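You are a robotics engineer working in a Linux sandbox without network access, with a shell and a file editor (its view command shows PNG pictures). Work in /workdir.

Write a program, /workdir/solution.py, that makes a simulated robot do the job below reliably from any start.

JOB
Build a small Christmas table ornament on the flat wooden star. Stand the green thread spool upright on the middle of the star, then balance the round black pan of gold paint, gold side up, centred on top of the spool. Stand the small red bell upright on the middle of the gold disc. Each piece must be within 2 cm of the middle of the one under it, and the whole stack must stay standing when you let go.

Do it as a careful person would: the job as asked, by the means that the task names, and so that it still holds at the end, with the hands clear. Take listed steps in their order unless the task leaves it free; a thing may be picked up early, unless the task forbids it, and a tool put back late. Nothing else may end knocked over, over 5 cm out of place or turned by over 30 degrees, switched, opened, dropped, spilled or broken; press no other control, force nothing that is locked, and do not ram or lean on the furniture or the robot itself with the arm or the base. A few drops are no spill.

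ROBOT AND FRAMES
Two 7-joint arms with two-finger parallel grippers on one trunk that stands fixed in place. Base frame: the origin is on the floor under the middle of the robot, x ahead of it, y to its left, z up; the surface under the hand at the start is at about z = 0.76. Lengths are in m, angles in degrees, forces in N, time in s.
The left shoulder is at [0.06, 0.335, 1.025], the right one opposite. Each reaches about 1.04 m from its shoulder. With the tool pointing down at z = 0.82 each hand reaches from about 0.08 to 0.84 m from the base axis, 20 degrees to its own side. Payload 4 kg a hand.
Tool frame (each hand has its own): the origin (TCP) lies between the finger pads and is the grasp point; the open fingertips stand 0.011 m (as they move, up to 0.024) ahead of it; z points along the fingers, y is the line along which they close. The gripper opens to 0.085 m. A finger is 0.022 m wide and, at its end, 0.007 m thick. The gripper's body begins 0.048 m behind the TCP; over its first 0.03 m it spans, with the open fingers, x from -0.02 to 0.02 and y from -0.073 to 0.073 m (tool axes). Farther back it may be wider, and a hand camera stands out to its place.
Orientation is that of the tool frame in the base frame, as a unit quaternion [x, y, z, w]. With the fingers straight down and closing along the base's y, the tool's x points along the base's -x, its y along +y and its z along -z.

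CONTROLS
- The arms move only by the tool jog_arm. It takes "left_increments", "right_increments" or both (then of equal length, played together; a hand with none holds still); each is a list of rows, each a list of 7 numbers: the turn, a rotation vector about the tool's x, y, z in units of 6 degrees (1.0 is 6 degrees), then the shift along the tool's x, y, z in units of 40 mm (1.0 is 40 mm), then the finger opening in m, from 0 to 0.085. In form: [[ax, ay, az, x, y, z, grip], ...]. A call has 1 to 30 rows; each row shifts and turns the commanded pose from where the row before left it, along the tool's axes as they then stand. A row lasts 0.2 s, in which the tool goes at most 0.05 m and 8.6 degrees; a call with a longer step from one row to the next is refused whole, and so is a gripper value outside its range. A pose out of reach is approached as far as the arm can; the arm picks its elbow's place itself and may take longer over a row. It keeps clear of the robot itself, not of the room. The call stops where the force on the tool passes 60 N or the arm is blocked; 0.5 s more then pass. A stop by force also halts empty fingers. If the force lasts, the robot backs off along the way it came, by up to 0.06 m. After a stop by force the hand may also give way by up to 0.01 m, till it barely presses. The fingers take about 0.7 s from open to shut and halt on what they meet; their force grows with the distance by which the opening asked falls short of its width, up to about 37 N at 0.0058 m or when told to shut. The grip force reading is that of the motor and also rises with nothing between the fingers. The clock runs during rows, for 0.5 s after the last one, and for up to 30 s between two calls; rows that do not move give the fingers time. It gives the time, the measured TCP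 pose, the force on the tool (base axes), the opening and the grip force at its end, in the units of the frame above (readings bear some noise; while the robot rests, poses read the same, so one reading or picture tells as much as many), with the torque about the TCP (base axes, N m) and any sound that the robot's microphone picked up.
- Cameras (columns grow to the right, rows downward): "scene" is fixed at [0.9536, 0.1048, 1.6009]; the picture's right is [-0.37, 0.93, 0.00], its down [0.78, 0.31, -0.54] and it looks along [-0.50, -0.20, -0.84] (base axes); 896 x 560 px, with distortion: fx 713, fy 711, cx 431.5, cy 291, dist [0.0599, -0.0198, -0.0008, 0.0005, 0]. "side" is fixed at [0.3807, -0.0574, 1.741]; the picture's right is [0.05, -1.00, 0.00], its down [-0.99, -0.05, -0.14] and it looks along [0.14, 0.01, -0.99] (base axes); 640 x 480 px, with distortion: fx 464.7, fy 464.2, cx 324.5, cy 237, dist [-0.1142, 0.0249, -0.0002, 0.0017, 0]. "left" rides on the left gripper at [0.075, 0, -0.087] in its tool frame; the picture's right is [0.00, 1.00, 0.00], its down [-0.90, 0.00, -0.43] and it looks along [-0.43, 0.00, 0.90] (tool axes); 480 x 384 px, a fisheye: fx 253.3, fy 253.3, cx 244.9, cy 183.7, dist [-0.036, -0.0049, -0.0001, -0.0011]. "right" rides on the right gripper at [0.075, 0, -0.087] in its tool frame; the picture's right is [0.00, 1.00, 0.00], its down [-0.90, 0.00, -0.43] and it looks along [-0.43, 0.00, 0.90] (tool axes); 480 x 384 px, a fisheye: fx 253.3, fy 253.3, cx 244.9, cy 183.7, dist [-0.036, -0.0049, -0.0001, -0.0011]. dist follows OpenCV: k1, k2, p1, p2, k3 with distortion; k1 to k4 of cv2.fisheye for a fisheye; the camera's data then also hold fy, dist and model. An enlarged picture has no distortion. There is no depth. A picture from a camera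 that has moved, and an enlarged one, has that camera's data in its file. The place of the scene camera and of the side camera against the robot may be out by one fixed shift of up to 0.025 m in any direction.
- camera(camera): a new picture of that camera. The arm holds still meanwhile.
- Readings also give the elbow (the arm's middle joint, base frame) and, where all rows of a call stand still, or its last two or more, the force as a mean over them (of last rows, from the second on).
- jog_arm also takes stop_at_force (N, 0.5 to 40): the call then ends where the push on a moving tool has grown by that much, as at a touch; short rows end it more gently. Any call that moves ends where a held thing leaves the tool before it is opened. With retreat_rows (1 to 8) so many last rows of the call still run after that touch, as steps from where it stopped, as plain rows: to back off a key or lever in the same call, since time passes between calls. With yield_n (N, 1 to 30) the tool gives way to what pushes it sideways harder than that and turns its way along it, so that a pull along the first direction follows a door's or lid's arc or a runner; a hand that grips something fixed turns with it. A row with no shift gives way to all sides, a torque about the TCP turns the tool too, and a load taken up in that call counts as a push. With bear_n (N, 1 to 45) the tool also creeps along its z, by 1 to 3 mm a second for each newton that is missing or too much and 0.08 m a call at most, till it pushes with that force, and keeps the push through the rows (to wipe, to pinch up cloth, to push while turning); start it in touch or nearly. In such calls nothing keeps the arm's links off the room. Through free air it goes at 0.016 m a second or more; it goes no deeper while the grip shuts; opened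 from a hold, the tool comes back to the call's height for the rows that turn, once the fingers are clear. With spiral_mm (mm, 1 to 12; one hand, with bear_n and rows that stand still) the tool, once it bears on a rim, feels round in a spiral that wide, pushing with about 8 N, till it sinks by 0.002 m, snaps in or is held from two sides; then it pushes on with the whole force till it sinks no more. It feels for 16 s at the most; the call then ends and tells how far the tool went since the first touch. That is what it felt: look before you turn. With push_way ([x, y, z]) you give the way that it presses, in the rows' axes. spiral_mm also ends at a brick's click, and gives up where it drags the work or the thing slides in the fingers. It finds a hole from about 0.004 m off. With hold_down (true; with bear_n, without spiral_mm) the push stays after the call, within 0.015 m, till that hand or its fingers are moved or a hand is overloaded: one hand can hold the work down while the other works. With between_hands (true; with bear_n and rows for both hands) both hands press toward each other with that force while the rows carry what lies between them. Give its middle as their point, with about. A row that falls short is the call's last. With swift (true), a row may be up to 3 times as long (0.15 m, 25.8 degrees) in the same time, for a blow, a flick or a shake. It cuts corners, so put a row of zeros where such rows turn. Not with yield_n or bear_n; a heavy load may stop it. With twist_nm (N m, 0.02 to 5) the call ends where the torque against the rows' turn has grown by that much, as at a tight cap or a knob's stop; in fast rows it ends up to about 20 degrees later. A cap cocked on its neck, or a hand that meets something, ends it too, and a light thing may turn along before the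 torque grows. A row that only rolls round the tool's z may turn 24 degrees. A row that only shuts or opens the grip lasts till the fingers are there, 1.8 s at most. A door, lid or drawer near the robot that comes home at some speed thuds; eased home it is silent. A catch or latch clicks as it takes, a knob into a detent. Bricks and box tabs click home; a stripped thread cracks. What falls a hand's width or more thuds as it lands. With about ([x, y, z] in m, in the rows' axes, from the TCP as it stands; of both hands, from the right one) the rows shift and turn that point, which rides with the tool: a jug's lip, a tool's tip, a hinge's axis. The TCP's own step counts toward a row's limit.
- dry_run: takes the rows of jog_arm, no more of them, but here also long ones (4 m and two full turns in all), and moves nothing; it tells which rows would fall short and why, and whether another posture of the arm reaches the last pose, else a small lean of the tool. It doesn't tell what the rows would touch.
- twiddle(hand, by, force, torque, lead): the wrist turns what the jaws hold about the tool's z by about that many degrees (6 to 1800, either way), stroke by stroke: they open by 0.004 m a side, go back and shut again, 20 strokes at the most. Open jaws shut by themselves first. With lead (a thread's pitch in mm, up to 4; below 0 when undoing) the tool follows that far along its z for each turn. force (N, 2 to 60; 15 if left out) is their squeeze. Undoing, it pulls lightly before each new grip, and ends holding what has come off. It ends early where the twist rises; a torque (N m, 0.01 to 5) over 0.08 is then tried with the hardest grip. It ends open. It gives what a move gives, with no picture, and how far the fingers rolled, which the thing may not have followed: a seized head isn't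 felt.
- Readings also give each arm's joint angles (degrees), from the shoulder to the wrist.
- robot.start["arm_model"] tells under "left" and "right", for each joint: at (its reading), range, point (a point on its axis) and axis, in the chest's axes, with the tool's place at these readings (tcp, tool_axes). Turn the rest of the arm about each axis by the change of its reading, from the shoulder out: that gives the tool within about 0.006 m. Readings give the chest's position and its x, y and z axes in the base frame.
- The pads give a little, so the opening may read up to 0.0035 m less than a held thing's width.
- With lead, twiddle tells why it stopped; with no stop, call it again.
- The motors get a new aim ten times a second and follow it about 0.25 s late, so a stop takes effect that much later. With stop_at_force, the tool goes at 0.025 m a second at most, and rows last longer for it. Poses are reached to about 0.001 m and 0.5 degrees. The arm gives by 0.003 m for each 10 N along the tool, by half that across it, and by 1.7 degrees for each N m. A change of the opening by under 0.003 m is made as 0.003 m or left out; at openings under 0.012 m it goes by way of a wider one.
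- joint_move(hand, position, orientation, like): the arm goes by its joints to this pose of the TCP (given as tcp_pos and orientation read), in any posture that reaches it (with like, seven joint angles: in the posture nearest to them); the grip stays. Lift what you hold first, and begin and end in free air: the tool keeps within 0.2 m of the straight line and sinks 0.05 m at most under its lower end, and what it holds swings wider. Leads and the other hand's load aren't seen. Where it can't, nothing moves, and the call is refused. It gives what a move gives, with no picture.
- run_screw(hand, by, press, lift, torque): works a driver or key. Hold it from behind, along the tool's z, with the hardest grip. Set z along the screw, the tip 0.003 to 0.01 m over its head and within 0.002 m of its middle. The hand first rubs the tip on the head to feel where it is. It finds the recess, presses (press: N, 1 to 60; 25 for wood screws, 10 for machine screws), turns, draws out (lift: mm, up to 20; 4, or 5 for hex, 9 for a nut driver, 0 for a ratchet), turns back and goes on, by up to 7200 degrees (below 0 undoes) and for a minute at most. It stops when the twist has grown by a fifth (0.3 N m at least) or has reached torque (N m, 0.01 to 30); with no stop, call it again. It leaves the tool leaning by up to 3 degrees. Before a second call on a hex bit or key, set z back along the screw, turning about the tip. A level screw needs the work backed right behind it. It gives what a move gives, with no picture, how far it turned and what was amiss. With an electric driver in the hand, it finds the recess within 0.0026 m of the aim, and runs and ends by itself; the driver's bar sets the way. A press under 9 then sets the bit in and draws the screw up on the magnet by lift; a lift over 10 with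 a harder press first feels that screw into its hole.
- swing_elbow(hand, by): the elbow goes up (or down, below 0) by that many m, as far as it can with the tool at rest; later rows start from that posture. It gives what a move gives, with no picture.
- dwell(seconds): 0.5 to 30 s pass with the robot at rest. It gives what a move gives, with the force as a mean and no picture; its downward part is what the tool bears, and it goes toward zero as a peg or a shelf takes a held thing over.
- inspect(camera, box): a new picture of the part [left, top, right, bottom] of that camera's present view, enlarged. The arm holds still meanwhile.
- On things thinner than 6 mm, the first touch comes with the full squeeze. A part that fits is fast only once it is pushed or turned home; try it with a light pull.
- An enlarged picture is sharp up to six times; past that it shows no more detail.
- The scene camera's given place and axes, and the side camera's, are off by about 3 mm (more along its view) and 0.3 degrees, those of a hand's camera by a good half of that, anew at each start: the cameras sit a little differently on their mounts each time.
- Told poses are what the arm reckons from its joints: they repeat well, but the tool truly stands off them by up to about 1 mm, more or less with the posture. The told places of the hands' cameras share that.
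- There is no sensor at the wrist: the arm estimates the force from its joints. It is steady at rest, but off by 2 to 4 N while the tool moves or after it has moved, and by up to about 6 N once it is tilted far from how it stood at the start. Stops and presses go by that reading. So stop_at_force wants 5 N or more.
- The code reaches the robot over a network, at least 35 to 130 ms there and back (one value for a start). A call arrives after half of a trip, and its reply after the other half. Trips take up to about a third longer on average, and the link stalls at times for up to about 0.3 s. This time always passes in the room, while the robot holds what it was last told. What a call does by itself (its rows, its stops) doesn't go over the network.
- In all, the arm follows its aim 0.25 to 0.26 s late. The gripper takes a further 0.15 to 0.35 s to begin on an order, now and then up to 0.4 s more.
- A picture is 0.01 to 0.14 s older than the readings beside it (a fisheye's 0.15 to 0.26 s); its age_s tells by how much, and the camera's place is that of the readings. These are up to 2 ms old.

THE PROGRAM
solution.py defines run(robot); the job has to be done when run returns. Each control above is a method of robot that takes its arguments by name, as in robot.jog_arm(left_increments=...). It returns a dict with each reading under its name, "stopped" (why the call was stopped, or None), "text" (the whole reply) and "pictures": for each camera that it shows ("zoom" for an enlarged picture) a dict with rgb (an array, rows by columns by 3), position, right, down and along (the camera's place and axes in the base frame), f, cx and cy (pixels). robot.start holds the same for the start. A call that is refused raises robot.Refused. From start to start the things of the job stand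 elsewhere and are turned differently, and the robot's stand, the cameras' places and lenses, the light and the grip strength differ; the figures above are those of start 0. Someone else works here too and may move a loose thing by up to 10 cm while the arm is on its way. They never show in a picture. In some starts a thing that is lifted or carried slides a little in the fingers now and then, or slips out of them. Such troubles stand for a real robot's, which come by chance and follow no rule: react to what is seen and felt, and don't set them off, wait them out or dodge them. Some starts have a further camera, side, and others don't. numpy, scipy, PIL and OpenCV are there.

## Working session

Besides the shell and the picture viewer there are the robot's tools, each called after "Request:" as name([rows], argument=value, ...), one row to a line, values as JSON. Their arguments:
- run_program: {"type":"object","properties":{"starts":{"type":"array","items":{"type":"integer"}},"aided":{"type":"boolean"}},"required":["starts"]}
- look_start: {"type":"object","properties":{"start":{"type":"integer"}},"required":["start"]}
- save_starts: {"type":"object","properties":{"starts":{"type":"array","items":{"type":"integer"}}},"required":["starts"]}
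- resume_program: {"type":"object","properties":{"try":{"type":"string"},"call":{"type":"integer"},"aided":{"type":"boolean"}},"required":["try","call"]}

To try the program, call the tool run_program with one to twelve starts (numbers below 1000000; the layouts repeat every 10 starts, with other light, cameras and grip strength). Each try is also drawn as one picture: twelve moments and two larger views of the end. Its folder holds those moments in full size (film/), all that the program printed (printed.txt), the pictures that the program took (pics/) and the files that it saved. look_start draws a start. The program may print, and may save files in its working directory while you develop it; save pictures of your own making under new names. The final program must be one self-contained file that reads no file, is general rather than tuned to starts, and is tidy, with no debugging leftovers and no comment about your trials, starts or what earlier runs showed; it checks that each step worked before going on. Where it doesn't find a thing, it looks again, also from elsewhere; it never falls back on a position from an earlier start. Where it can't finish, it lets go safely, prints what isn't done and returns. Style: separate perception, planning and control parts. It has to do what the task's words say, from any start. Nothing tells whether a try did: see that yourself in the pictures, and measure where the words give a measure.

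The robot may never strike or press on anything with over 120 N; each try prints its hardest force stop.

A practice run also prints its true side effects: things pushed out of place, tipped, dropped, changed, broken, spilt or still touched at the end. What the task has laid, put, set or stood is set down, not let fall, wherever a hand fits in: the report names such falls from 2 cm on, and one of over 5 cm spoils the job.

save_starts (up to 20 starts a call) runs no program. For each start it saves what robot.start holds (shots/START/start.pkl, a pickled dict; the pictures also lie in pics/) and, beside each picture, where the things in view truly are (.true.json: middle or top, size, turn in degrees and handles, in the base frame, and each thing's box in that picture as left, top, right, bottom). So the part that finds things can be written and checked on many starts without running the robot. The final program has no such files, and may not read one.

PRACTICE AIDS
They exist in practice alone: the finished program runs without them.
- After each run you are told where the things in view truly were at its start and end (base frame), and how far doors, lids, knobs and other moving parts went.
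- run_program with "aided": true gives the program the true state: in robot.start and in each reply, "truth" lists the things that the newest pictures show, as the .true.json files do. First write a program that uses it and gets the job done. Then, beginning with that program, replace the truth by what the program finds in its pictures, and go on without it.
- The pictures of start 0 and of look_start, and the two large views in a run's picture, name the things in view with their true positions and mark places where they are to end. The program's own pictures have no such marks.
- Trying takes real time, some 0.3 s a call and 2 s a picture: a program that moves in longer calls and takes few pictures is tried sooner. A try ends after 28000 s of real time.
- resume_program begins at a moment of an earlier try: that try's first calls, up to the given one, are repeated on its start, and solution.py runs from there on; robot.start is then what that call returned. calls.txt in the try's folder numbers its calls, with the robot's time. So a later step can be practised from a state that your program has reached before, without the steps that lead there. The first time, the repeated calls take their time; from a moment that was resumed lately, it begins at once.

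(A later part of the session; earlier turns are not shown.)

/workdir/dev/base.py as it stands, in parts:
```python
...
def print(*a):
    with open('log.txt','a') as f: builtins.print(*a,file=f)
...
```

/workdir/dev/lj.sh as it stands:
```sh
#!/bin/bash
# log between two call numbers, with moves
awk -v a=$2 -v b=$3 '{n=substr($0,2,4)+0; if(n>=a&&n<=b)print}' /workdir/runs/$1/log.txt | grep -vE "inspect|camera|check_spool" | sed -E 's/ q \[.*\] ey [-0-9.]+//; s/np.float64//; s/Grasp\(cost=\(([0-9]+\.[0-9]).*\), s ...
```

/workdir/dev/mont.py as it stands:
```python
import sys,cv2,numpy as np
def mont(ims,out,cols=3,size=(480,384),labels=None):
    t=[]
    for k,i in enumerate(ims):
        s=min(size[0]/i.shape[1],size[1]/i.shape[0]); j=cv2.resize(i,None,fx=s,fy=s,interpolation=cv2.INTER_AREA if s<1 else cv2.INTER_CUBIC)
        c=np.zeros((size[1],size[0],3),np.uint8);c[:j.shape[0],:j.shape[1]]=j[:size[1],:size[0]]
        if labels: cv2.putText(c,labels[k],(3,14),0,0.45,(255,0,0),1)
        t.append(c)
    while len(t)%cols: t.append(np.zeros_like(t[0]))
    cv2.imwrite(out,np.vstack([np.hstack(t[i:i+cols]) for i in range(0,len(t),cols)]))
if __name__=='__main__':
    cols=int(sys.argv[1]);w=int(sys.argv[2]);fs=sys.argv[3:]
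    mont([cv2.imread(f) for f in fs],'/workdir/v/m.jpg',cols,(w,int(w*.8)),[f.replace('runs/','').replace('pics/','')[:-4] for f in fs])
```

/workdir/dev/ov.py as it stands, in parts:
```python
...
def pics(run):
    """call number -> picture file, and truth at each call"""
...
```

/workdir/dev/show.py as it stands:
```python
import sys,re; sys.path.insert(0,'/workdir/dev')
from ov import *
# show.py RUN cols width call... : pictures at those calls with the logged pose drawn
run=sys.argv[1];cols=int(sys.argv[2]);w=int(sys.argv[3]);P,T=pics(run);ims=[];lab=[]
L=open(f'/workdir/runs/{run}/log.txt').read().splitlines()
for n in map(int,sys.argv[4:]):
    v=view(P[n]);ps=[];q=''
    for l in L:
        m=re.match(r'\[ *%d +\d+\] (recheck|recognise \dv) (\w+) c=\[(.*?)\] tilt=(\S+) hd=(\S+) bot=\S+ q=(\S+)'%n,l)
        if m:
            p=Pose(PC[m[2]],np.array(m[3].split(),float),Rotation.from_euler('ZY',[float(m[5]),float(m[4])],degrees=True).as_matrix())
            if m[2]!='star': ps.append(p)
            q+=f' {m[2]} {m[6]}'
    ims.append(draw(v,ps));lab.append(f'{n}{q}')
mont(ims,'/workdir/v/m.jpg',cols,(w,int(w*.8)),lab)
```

```bash
cd /workdir; dev/lj.sh 020_start2 280 308 | grep -E "grasp|recognise|PRINT|recheck" | cut -c1-130; python3 dev/show.py 020_start2 4 330 $(python3 - <<'E'
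import sys; sys.path.insert(0,'/workdir/dev')
from ov import *
P,T=pics('020_start2');print(*[n for n in P if 284<n<=291])
E
)
```

```text
[280 308] recognise 2v pan c=[ 0.5434 -0.0677 0.8125] tilt=2 hd=78 bot=0.8062 q=0.93 err=[-0.6 0.3 -0.5] ttilt=0 (0.1s)
[280 308] recognise 2v spool c=[ 0.5435 -0.066 0.7852] tilt=0 hd=-106 bot=0.7637 q=0.76 err=[-0.5 -0. -0.8] ttilt=0 (0.3s)
[280 308] recognise 2v bell c=[ 0.5531 -0.1155 0.7673] tilt=0 hd=-124 bot=0.7582 q=0.47 err=[-0.9 -0.5 -1.7] ttilt=0 (0.8s)
[280 308] recognise 2v star c=[ 0.5424 -0.0654 0.7615] tilt=1 hd=161 bot=0.7584 q=0.77 err=[-0.6 -0.6 -0.5] ttilt=0 (0.2s)
[284 308] recognise 1v bell c=[ 0.5691 -0.1181 0.7679] tilt=0 hd=-149 bot=0.7589 q=0.92 err=[15.1 -3.1 -1.1] ttilt=0 (0.0s)
[284 308] grasp bell cost=3.1 left [ 0.5687 -0.1171 0.7871 -71.6737 5. ] (0.5s)
[291 320] recognise 2v pan c=[ 0.5439 -0.0694 0.8173] tilt=178 hd=-76 bot=0.8108 q=0.40 err=[-0.1 -1.4 4.3] ttilt=0 (1.3s)
[291 320] recognise 2v spool c=[ 0.5442 -0.0665 0.7907] tilt=2 hd=125 bot=0.7688 q=0.13 err=[ 0.2 -0.5 4.7] ttilt=0 (0.9s)
[291 320] recognise 2v bell c=[ 0.5545 -0.1166 0.7722] tilt=1 hd=-123 bot=0.7631 q=0.86 err=[ 0.5 -1.6 3.2] ttilt=0 (0.2s)
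[291 320] recognise 2v star c=[ 0.5434 -0.0657 0.7673] tilt=3 hd=69 bot=0.7626 q=0.42 err=[ 0.4 -0.9 5.3] ttilt=0 (0.6s)
[295 320] recognise 1v pan c=[ 0.5576 -0.0692 0.811 ] tilt=3 hd=-34 bot=0.8042 q=0.92 err=[13.6 -1.2 -2. ] ttilt=0 (0.5s)
[296 320] recognise 1v spool c=[ 0.5751 -0.0801 0.7808] tilt=0 hd=-46 bot=0.7592 q=0.06 err=[ 31.1 -14.1 -5.2] ttilt=0 (0.5s)
[297 320] recognise 1v spool c=[ 0.9895 -0.1488 0.7749] tilt=89 hd=67 bot=0.7607 q=0.10 err=[445.5 -82.8 -11.1] ttilt=0 (0.6s)
[298 320] recognise 1v star c=[ 0.5445 -0.063 0.7635] tilt=2 hd=69 bot=0.7596 q=0.65 err=[1.5 1.8 1.5] ttilt=0 (0.5s)
[299 320] recognise 1v star c=[ 0.5595 -0.0684 0.7643] tilt=0 hd=33 bot=0.7617 q=0.87 err=[16.5 -3.6 2.3] ttilt=0 (0.1s)
[303 320] recognise 1v spool c=[ 0.5751 -0.0801 0.7808] tilt=0 hd=-63 bot=0.7592 q=0.06 err=[ 31.1 -14.1 -5.2] ttilt=0 (0.6s)
[304 320] recognise 1v spool c=[ 0.9898 -0.1489 0.7743] tilt=89 hd=66 bot=0.7599 q=0.10 err=[445.8 -82.9 -11.7] ttilt=0 (0.6s)
[307 332] recognise 1v spool c=[ 0.5435 -0.0633 0.7866] tilt=0 hd=59 bot=0.7651 q=0.76 err=[-0.5 2.7 0.6] ttilt=0 (0.5s)
[308 332] recognise 1v spool c=[ 0.5435 -0.0623 0.7851] tilt=0 hd=80 bot=0.7635 q=0.74 err=[-0.5 3.7 -0.9] ttilt=0 (0.5s)
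[308 332] grasp thread spool cost=inf None None (0.4s)
[308 332] grasp paint pan cost=44.3 left [ 0.557 -0.0692 0.8273 -1.5879 5. ] (0.7s)
```

View /workdir/v/m.jpg

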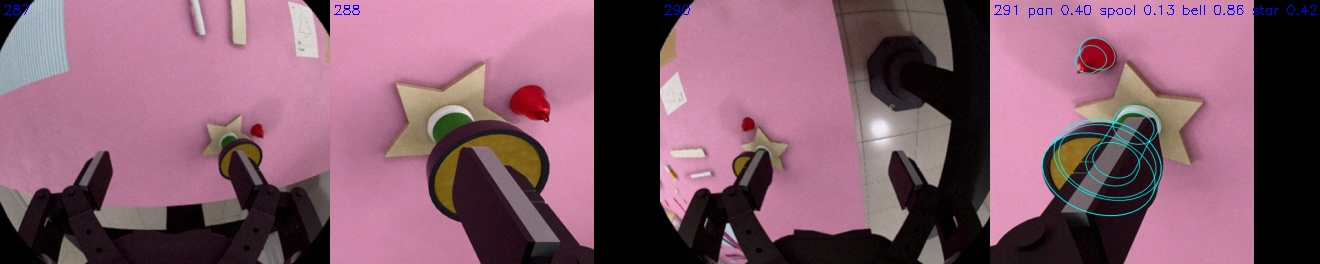

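```bash
cd /workdir; ls; ls dev; cat dev/mk.sh; wc -l dev/p*.py; cat dev/ed.py
```

```text
dev
pics
runs
shots
solution.py
start0
v
_mess.py
base.py
creep.py
debug.py
ed.py
fallback_102.py
lg.sh
lj.sh
ls.sh
mess.py
mess.sh
mk.sh
mont.py
noside.py
old3.txt
old5.txt
ov.py
p1_models.py
p2_perception.py
p3_planning.py
p4_control.py
p5_job.py
phantom.py
show.py
t1.py
t2.py
t3.py
t4.py
t5.py
t6.py
t7.py
t_coarse.py
#!/bin/bash
cd /workdir; cat dev/p[1-5]_*.py > solution.py; for f in "$@"; do cat dev/$f.py >> solution.py; done; python3 -c "import solution"
  252 dev/p1_models.py
  498 dev/p2_perception.py
  375 dev/p3_planning.py
  182 dev/p4_control.py
  358 dev/p5_job.py
   21 dev/phantom.py
 1686 total
import sys
def sub(path, old, new, count=1):
    s=open('/workdir/dev/'+path).read()
    assert s.count(old)>=1, ('missing', path, old[:60])
    assert count==0 or s.count(old)==count, ('count', s.count(old), old[:60])
    open('/workdir/dev/'+path,'w').write(s.replace(old,new))
P1,P2,P3,P4,P5='p1_models.py','p2_perception.py','p3_planning.py','p4_control.py','p5_job.py'
```

```bash
cd /workdir/dev; cat p5_job.py
```

```text
# =============================================================================
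# The job
# =============================================================================

MOST_STEPS = 60


def slanted(ways):
    """The cost of camera directions that are too steep or too flat to show a piece's side."""
    return ((angle_between(ways, UP) - 42) / 8) ** 2


class Job:
    def __init__(self, robot):
        self.setbacks = (Mishap, robot.Refused)
        self.arms = {side: Arm(robot, side) for side in SIDES}
        self.arm = self.arms["right"]       # the arm at work; the other one stays parked
        self.eyes = Eyes(robot)
        self.poses = self.eyes.poses
        self.planner = Planner(self.eyes)
        self.examined = set()               # pieces measured from close by since the last handling
        self.doubted_places = []            # where a grasp was broken off for lack of a clear sight
        self.to_clear = []                  # pieces to be put out of the way, the last one first

    def use(self, side):
        if side != self.arm.side:
            self.arm.park()
            self.arm = self.arms[side]

    @contextmanager
    def attempt(self, choice):
        """Takes up a planned stance; the planner learns of it if that comes to nothing."""
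        self.use(choice.side)
        try:
            yield choice.stance
        except Slip:
            raise
        except self.setbacks:
            self.planner.failures.append(choice)
            raise

    # ---- looking -------------------------------------------------------------------------------

    def look_at(self, target, radius, wish):
        """Moves a hand's camera to where it sees a target, and takes a picture."""
        for arm in sorted(self.arms.values(), key=lambda arm: arm is not self.arm):
            look = self.planner.look(arm.side, arm.stance, arm.mounted_lens, target, radius, wish)
            if look:
                with self.attempt(look) as stance:
                    arm.travel(stance, WIDE_OPEN)
                break
        return self.eyes.picture(self.arm.side)

    def glance(self, pieces, cameras):
        """Seeks those of the pieces that are missing, with the cameras as they stand."""
        views = {camera: self.eyes.picture(camera) for camera in cameras}
        for piece in pieces:
            if piece not in self.poses:
                self.eyes.keep(self.eyes.sight(piece, views))

    def find(self, piece):
        """Seeks a piece from where the cameras are, then near its last place, then all over the table."""
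        self.glance(reversed(ORDER), self.eyes.fixed + [self.arm.side])
        last = self.eyes.last_places.get(piece)
        places = [np.array([x, y, TABLE_Z]) for y in (-0.33, -0.1, 0.1, 0.35) for x in (0.48, 0.78)]
        if piece not in self.poses and last is not None:
            places.sort(key=lambda place: apart(place, last))
            last = at_height(last, TABLE_Z + piece.height / 2)
            self.search(piece, last, near=last)
        if piece not in self.poses:
            self.arm.park()
            self.glance([piece], self.eyes.fixed)
        for place in places:
            if piece not in self.poses:
                self.use("left" if place[1] > 0 else "right")
                self.search(piece, place)
        if piece not in self.poses:
            raise Hopeless(f"the {piece.name} is nowhere to be seen")

    def search(self, piece, place, near=None):
        view = self.look_at(place, 0.06, slanted)
        self.eyes.keep(self.eyes.sight(piece, {self.arm.side: view}, near))

    def close_ups(self, wide, group):
        """An enlarged view of each pose; one view serves for pieces that stand on one another."""
        views = {}
        for pose in sorted(group, key=lambda pose: -pose.piece.extent):
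            radius = pose.piece.extent
            shared = [view for view in views.values()
                      if view is not wide and view.shows(pose.centre, radius + 0.008)]
            views[pose.piece] = (shared[0] if shared
                                 else self.eyes.enlarge(self.arm.side, wide, pose.centre, radius + 0.03) or wide)
        return views

    def examine(self, piece):
        """Measures a piece and its neighbours from two sides with the hand's camera."""
        centre = self.poses[piece].centre
        group = [pose for pose in self.poses.values() if apart(pose.centre, centre) < 0.09]
        radius = 0.05 if len(group) > 1 else piece.extent + 0.015
        site = np.mean([pose.centre for pose in group if apart(pose.centre, centre) < 0.03], axis=0)

        def wish(ways):
            return slanted(ways) + screening_cost(centre, ways, self.eyes.others(piece))

        first = self.look_at(site, radius, wish)
        first_views = self.close_ups(first, group)
        second = self.look_at(site, radius, lambda ways: (
            wish(ways) + 8 * ramp(angle_between(ways, first.position - site), 50, 0) ** 1.5))
        second_views = self.close_ups(second, group)
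        measured = []
        for pose in sorted(group, key=lambda pose: -pose.top):
            views = [first_views[pose.piece], second_views[pose.piece]]
            pose = self.eyes.recognise(pose.piece, views, pose.centre, max(pose.bottom, TABLE_Z))
            if pose.piece is SPOOL and pose.quality > LIKELY:
                pose = self.check_spool_ends(pose, views)
            self.eyes.note(pose)
            measured.append(pose)
        for pose in reversed(measured):
            self.eyes.note(pose)
        self.examined |= {pose.piece for pose in measured if pose.piece in self.poses}

    def check_spool_ends(self, pose, views):
        """Tells the spool's top from its foot, from one more side if neither end shows well."""
        if any(other.bottom > pose.centre[2] and apart(other.centre, pose.centre) < 0.03
               for other in self.eyes.others(SPOOL)):
            return pose if pose.tilt < 90 else replace(pose, axes=pose.axes * [1, -1, -1])
        view = max(views, key=lambda view: abs(end_on(pose, view)))
        if abs(end_on(pose, view)) < 0.5:
            wide = self.look_at(pose.centre, 0.035, lambda ways: 20 * (1 - np.abs(ways @ pose.axis)))
            view = self.close_ups(wide, [pose])[SPOOL]
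        seen = fit(pose, [view], self.eyes.others(SPOOL), SLIDING)
        return replace(pose, axes=orient_spool(replace(seen, axes=pose.axes), view).axes)

    def recheck(self, pose, freedom):
        """Measures a piece once more with the hand's camera as it stands."""
        arm = self.arm
        view = self.eyes.enlarge(arm.side, arm.lens, pose.centre, pose.piece.extent + 0.016)
        if view is None:
            return replace(pose, quality=0.0)
        fingers = finger_pads(arm.position, arm.axes, arm.read("grip_width"))
        return fit(pose, [view], self.eyes.others(pose.piece) + [fingers], freedom)

    def confirm(self, pose):
        """Checks that a piece lies between the open fingers, unless a doubt about that place proved wrong."""
        if any(apart(pose.centre, place) < 0.005 for place in self.doubted_places):
            return
        seen = self.recheck(pose, RESTING)
        if seen.quality < 0.4 or apart(seen.centre, pose.centre) > 0.007:
            self.doubted_places.append(pose.centre)
            self.eyes.lose(pose.piece)
            raise Mishap(f"the {pose.piece.name} does not show between the fingers")

    def find_top(self, under):
        """The top of the stack as the loaded hand's camera sees it; a moved star is sought anew."""
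        arm, eyes = self.arm, self.eyes
        seen = self.recheck(under, RESTING)
        if seen.quality < SURE and under.piece is STAR:
            cameras = {camera: eyes.picture(camera) for camera in [arm.side] + eyes.fixed}
            seen = (eyes.sight(STAR, {arm.side: cameras.pop(arm.side)}, near=under.centre)
                    or eyes.sight(STAR, cameras) or seen)
        if seen.quality < 0.45:
            raise Mishap(f"the {under.piece.name} does not show where it stood")
        return seen

    def measure_load(self):
        """The held piece's pose in the tool frame as the camera sees it, since it may have slid."""
        arm = self.arm
        seen = self.recheck(arm.load, HELD)
        return in_tool_frame(seen, arm.position, arm.axes) if seen.quality > 0.4 else arm.held

    # ---- handling ------------------------------------------------------------------------------

    def pick(self, piece, grasp):
        pose = self.poses[piece]
        with self.attempt(grasp) as stance:
            arm = self.arm
            arm.travel(overhead(stance), approach_opening(piece))
            arm.follow(raised(stance, min(0.045, arm.position[2] - stance[2])), CARRYING)
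            arm.feel_down(stance[2] + 0.008, GENTLE, stance[2] + 0.008)
        self.confirm(pose)
        with self.attempt(grasp):
            if arm.position[2] > stance[2] + 0.011:
                raise Mishap(f"the hand met something above the {piece.name}")
            arm.follow(stance, 2 * CREEPING, stop_at_force=TOUCH)
            arm.grip(piece.grip_width[int(pose.tilt > 45)], piece.squeeze)
            if not arm.grips_something() or arm.read("grip_width") > 2 * piece.radius + 0.004:
                raise Mishap(f"the fingers did not get hold of the {piece.name}")
        arm.held = in_tool_frame(pose, arm.position, arm.axes)
        self.eyes.lose(piece)
        self.examined.clear()

    def carry(self, stance):
        arm = self.arm
        arm.follow(self.planner.carry(arm.side, arm.stance, stance, arm.held), CARRYING)

    def set_down(self, stance, sunk):
        """Lowers the held piece and tells whether it is borne; `sunk` is how far it has slid down."""
        arm = self.arm
        above = raised(stance, max(-sunk, 0) + 0.006)
        arm.follow(raised(above, 0.008), CARRYING)
        arm.follow(above, GENTLE, stop_at_force=TOUCH)
        return arm.feel_down(stance[2] - max(sunk, 0) - 0.007, CREEPING, stance[2])

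    def release(self, level):
        arm = self.arm
        pose = arm.load
        self.eyes.keep(pose.levelled().set_on(level))
        arm.let_go(wider=0.01 * (pose.tilt > 15))
        arm.rise()

    def approach_stack(self, under):
        """Carries the held piece next to the stack and gives the stack's top as seen from there."""
        arm = self.arm
        for _ in range(4):
            release = self.planner.stacking(arm.side, arm.held, under)
            if not release:
                break
            look = self.planner.last_look(release, arm.stance, arm.mounted_lens, arm.held, under)
            with self.attempt(look) as stance:
                self.carry(stance)
                seen = self.find_top(under)
            moved = apart(seen.centre, under.centre)
            if under.piece is not STAR and moved > 0.012:
                break
            middle = TABLE_Z + STAR.height / 2 if under.piece is STAR else under.centre[2]
            under = replace(seen.levelled(), centre=arm.lens.slide_to(seen.centre, middle))
            self.eyes.keep(under, measured=True)
            if moved < 0.035:
                return under
        raise Mishap(f"the {under.piece.name} has been moved")

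    def stack(self, under):
        """Stands the held piece on the top of the stack."""
        arm = self.arm
        under = self.approach_stack(under)
        gripped, arm.held = arm.held, self.measure_load()
        release = self.planner.stacking(arm.side, arm.held, under, keep_yaw=arm.stance[3])
        if not release:
            raise Mishap(f"the {gripped.piece.name} cannot be stood upright from this grasp")
        with self.attempt(release) as stance:
            self.carry(raised(stance, 0.016))
            if not self.set_down(stance, load_depth(arm.held, stance[4]) - load_depth(gripped, stance[4])):
                raise Mishap(f"nothing bears the {gripped.piece.name}")
        self.release(under.top)

    def put_aside(self):
        """Sets the held piece down on a spare place of the table, or else where it is."""
        arm, planner = self.arm, self.planner
        self.eyes.picture(arm.side)
        parking = planner.parking(arm.side, arm.held, planner.spare_places(arm.held.piece, arm.load.centre))
        if parking:
            with self.attempt(parking) as stance:
                self.carry(raised(stance, 0.03))
                self.set_down(stance, 0.0)
        else:
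            arm.feel_down(TABLE_Z, GENTLE, TABLE_Z)
        self.release(TABLE_Z)

    def recover(self, mishap):
        """Brings the hand, empty and open, back above the things on the table."""
        arm = self.arm
        self.examined.clear()
        if isinstance(mishap, Slip):
            self.eyes.last_places[mishap.piece] = arm.position
        if not arm.held:
            arm.let_go()
        if arm.misses > 2:
            arm.straighten()
        if arm.held:
            self.eyes.forget_room()
            self.put_aside()
        arm.rise()
        if isinstance(mishap, Slip):
            self.glance([mishap.piece], self.eyes.fixed + [arm.side])

    # ---- deciding ------------------------------------------------------------------------------

    def step(self):
        """Does the next thing that the job needs; tells whether the ornament stands finished."""
        if STAR not in self.poses:
            self.find(STAR)
        built = built_pieces(self.poses)
        if len(built) > 1 and built[-1] not in self.examined:
            self.examine(built[-1])
        elif len(built) == len(ORDER):
            return True
        elif self.to_clear:
            self.handle(self.to_clear[-1], None)
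        else:
            self.handle(ORDER[len(built)], self.poses[built[-1]])
        return False

    def handle(self, piece, under):
        """Takes one step toward standing a piece on `under` or, without that, putting it aside."""
        if piece not in self.poses:
            self.find(piece)
            return
        grasp = self.planner.grasp(self.poses[piece], under, self.arm.side)
        if piece not in self.examined:
            self.use(grasp.side or self.arm.side)
            self.examine(piece)
            return
        blocker = piece_in_the_way(self.poses, piece) if under else None
        if not grasp:
            blocker = blocker or closest_neighbour(self.poses, piece)
            if blocker is None or blocker in self.to_clear:
                raise Hopeless(f"no hand can grasp the {piece.name} where it lies")
            self.to_clear += [piece] * (ORDER.index(blocker) < ORDER.index(piece) and under is not None)
        if blocker:
            self.to_clear.append(blocker)
            return
        self.pick(piece, grasp)
        if under is None:
            self.to_clear.pop()
        if under and self.planner.stacking(self.arm.side, self.arm.held, under):
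            self.stack(under)
        else:
            self.put_aside()

    def build(self):
        for arm in self.arms.values():
            arm.unwind()
            arm.park()
        mishap = None
        for _ in range(MOST_STEPS):
            try:
                if mishap:
                    self.recover(mishap)
                    mishap = None
                if self.step():
                    return
            except self.setbacks as error:
                print(f"Looking again: {error}")
                mishap = error
        raise Hopeless("too many tries went wrong")

    def leave(self):
        """Sets down whatever is still held and takes the hand clear."""
        try:
            if self.arm.held:
                self.arm.feel_down(TABLE_Z, GENTLE, TABLE_Z)
                self.release(TABLE_Z)
            self.recover(None)
            self.arm.park()
        except self.setbacks as error:
            print(f"The {self.arm.side} hand could not be parked: {error}")


def run(robot):
    job = Job(robot)
    try:
        job.build()
        print("The ornament stands.")
    except (Hopeless, *job.setbacks) as reason:
        print(f"Giving up: {reason}")
        for index in range(len(built_pieces(job.poses)), len(ORDER)):
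            print(f"Not done: standing the {ORDER[index].name} on the {ORDER[index - 1].name}")
    job.leave()
```

```bash
cd /workdir/dev; cat p4*.py
```

```text
# =============================================================================
# Control
# =============================================================================

FAST, CARRYING, GENTLE, CREEPING = 0.045, 0.022, 0.005, 0.0007  # metres for each row
TOUCH = 5.0                                                     # newtons


class Mishap(Exception):
    """A step went wrong; the job looks again and goes on from what it finds."""


class Slip(Mishap):
    def __init__(self, piece):
        super().__init__(f"the {piece.name} slipped out of the fingers")
        self.piece = piece


class Hopeless(Exception):
    """The job cannot be finished."""


class Arm:
    def __init__(self, robot, side):
        self.robot, self.side = robot, side
        self.reading = robot.start
        self.opening = WIDE_OPEN
        self.spread = WIDE_OPEN     # the opening before the fingers last closed
        self.misses = 0             # moves that did not arrive
        self.held = None            # the held piece's pose in the tool frame
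        picture = robot.start["pictures"][side]
        mount = {key: np.array(picture[key]) @ self.axes for key in ("right", "down", "along")}
        self.mounted_lens = Lens({**picture, **mount,
                                  "position": (picture["position"] - self.position) @ self.axes})

    def read(self, name):
        return np.array(self.reading[f"{self.side}_{name}"], float)

    @property
    def position(self):
        return self.read("tcp_pos")

    @property
    def axes(self):
        return Rotation.from_quat(self.read("orientation")).as_matrix()

    @property
    def stance(self):
        axes = self.axes
        return np.array([*self.position, heading(axes[:, 1]) + 90,
                         np.degrees(np.arctan2(axes[2, 0], -axes[2, 2]))])

    @property
    def lens(self):
        """The hand's camera as it stands now."""
        picture = self.mounted_lens.picture
        turned = {key: self.axes @ picture[key] for key in ("right", "down", "along")}
        return Lens({**picture, **turned, "position": self.position + self.axes @ picture["position"]})

    @property
    def load(self):
        """The held piece's pose in the base frame."""
        return Pose(self.held.piece, self.position + self.axes @ self.held.centre, self.axes @ self.held.axes)

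    def grips_something(self):
        return self.read("finger_force") > 1.5 and self.read("grip_width") > self.opening + 0.0008

    def jog(self, rows, **guards):
        """Plays rows; tells whether a guard stopped them."""
        self.reading = self.robot.jog_arm(**{f"{self.side}_increments": rows}, **guards)
        if self.held and not self.grips_something():
            piece, self.held = self.held.piece, None
            raise Slip(piece)
        if self.reading["stopped"] and not guards:
            self.misses += 1
            raise Mishap(self.reading["stopped"])
        return bool(self.reading["stopped"])

    def rows_through(self, stances, pace):
        stances = np.vstack([self.stance, stances])
        stances[:, 3] = np.unwrap(stances[:, 3], period=360)
        steps = np.diff(stances, axis=0)
        turn_pace = 8.0 if pace == FAST else 6.0
        times = np.cumsum([0, *np.maximum(length(steps[:, :3]) / pace, length(steps[:, 3:]) / turn_pace) + 1e-6])
        moments = np.linspace(0, times[-1], int(np.ceil(times[-1])) + 1)[1:]
        rows, position, axes = [], self.position, self.axes
        for stance in np.column_stack([np.interp(moments, times, column) for column in stances.T]):
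            turn = Rotation.from_matrix(axes.T @ stance_axes(stance)).as_rotvec(degrees=True)
            rows.append(np.concatenate([turn / 6, (stance[:3] - position) @ axes / 0.04, [self.opening]]).tolist())
            position, axes = stance[:3], stance_axes(stance)
        return rows

    def follow(self, stances, pace, **guards):
        """Moves through stances; tells whether a guard stopped the move."""
        rows = self.rows_through(stances, pace)
        batch = 30 if guards else 12
        for first in range(0, len(rows), batch):
            if self.jog(rows[first:first + batch], **guards):
                return True
            if not guards:
                self.tuck_elbow()
        if length(self.position - np.atleast_2d(stances)[-1, :3]) > 0.008:
            self.misses += 1
            raise Mishap(f"the {self.side} hand fell short of its aim")
        return False

    def tuck_elbow(self, beyond=0.42):
        """Swings the elbow back up when it strays outward, toward the room's walls."""
        elbow, shoulder = self.read("elbow"), SHOULDERS[self.side]
        swing = bearing(self.side, self.position - WRIST_TO_TCP * self.axes[:, 2])
        astray = SIDES[self.side] * (elbow - shoulder) @ [-sin(swing), cos(swing), 0]
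        if SIDES[self.side] * elbow[1] > beyond and astray > 0.05:
            self.reading = self.robot.swing_elbow(hand=self.side, by=0.2)

    def feel_down(self, z, pace, expected):
        """Lowers the tool to a height or until it touches something; tells whether it touched.

        A stop above the expected height counts only once a second try gets no farther.
        """
        target = raised(self.stance, z - self.position[2])
        for _ in range(4):
            before = self.position[2]
            if not self.follow(target, pace, stop_at_force=TOUCH):
                return False
            if self.position[2] < expected + 0.002 or self.position[2] > before - 0.002:
                break
            pace = CREEPING
        return True

    def set_fingers(self, opening):
        self.opening = float(opening)
        self.jog([[0.0] * 6 + [self.opening]] * 2)

    def grip(self, width, squeeze):
        """Closes on something of about that width, and farther while the fingers meet nothing."""
        for _ in range(3):
            self.set_fingers(width - squeeze)
            width = self.read("grip_width")
            if width > self.opening + 0.4 * squeeze or width < 0.014:
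                return

    def let_go(self, wider=0.0):
        self.held, self.opening = None, min(self.spread + wider, WIDE_OPEN)
        for _ in range(4):
            if self.read("grip_width") > self.opening - 0.003:
                return
            self.set_fingers(self.opening)
        raise Mishap("the fingers did not open")

    def rise(self):
        target = overhead(self.stance)
        if target[2] > self.position[2] + 0.004:
            self.follow(target, CARRYING)

    def travel(self, stance, opening):
        """Takes the empty hand to a stance, above everything on the table."""
        self.rise()
        self.opening = self.spread = opening
        self.follow(overhead(plan_route(self.side, self.stance, stance)), FAST)

    def unwind(self):
        """Turns the camera's side of the hand outward, where the last joint has room either way."""
        model = self.robot.start["arm_model"][self.side]
        twist = np.sign(model["axis"][6][2]) * self.read("joint angles")[6]
        twist += wrap(self.stance[3] - bearing(self.side, self.position) - twist)
        self.follow(self.stance - np.outer(np.linspace(0, twist, 8), [0, 0, 0, 1, 0]), FAST)
        self.tuck_elbow(beyond=0.0)

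    def park(self):
        if length(self.position - PARKED[self.side][:3]) > 0.02:
            self.travel(PARKED[self.side], WIDE_OPEN)

    def straighten(self):
        """Parks by a joint move, which also undoes a posture that has run into its limits."""
        with suppress(Mishap):
            self.follow(raised(overhead(self.stance), 0.06), CARRYING)
        parked, self.misses = PARKED[self.side], 0
        self.reading = self.robot.joint_move(
            hand=self.side, position=parked[:3].tolist(), like=[0, 0, 0, 115, 0, 65, 0],
            orientation=Rotation.from_matrix(stance_axes(parked)).as_quat().tolist())
```

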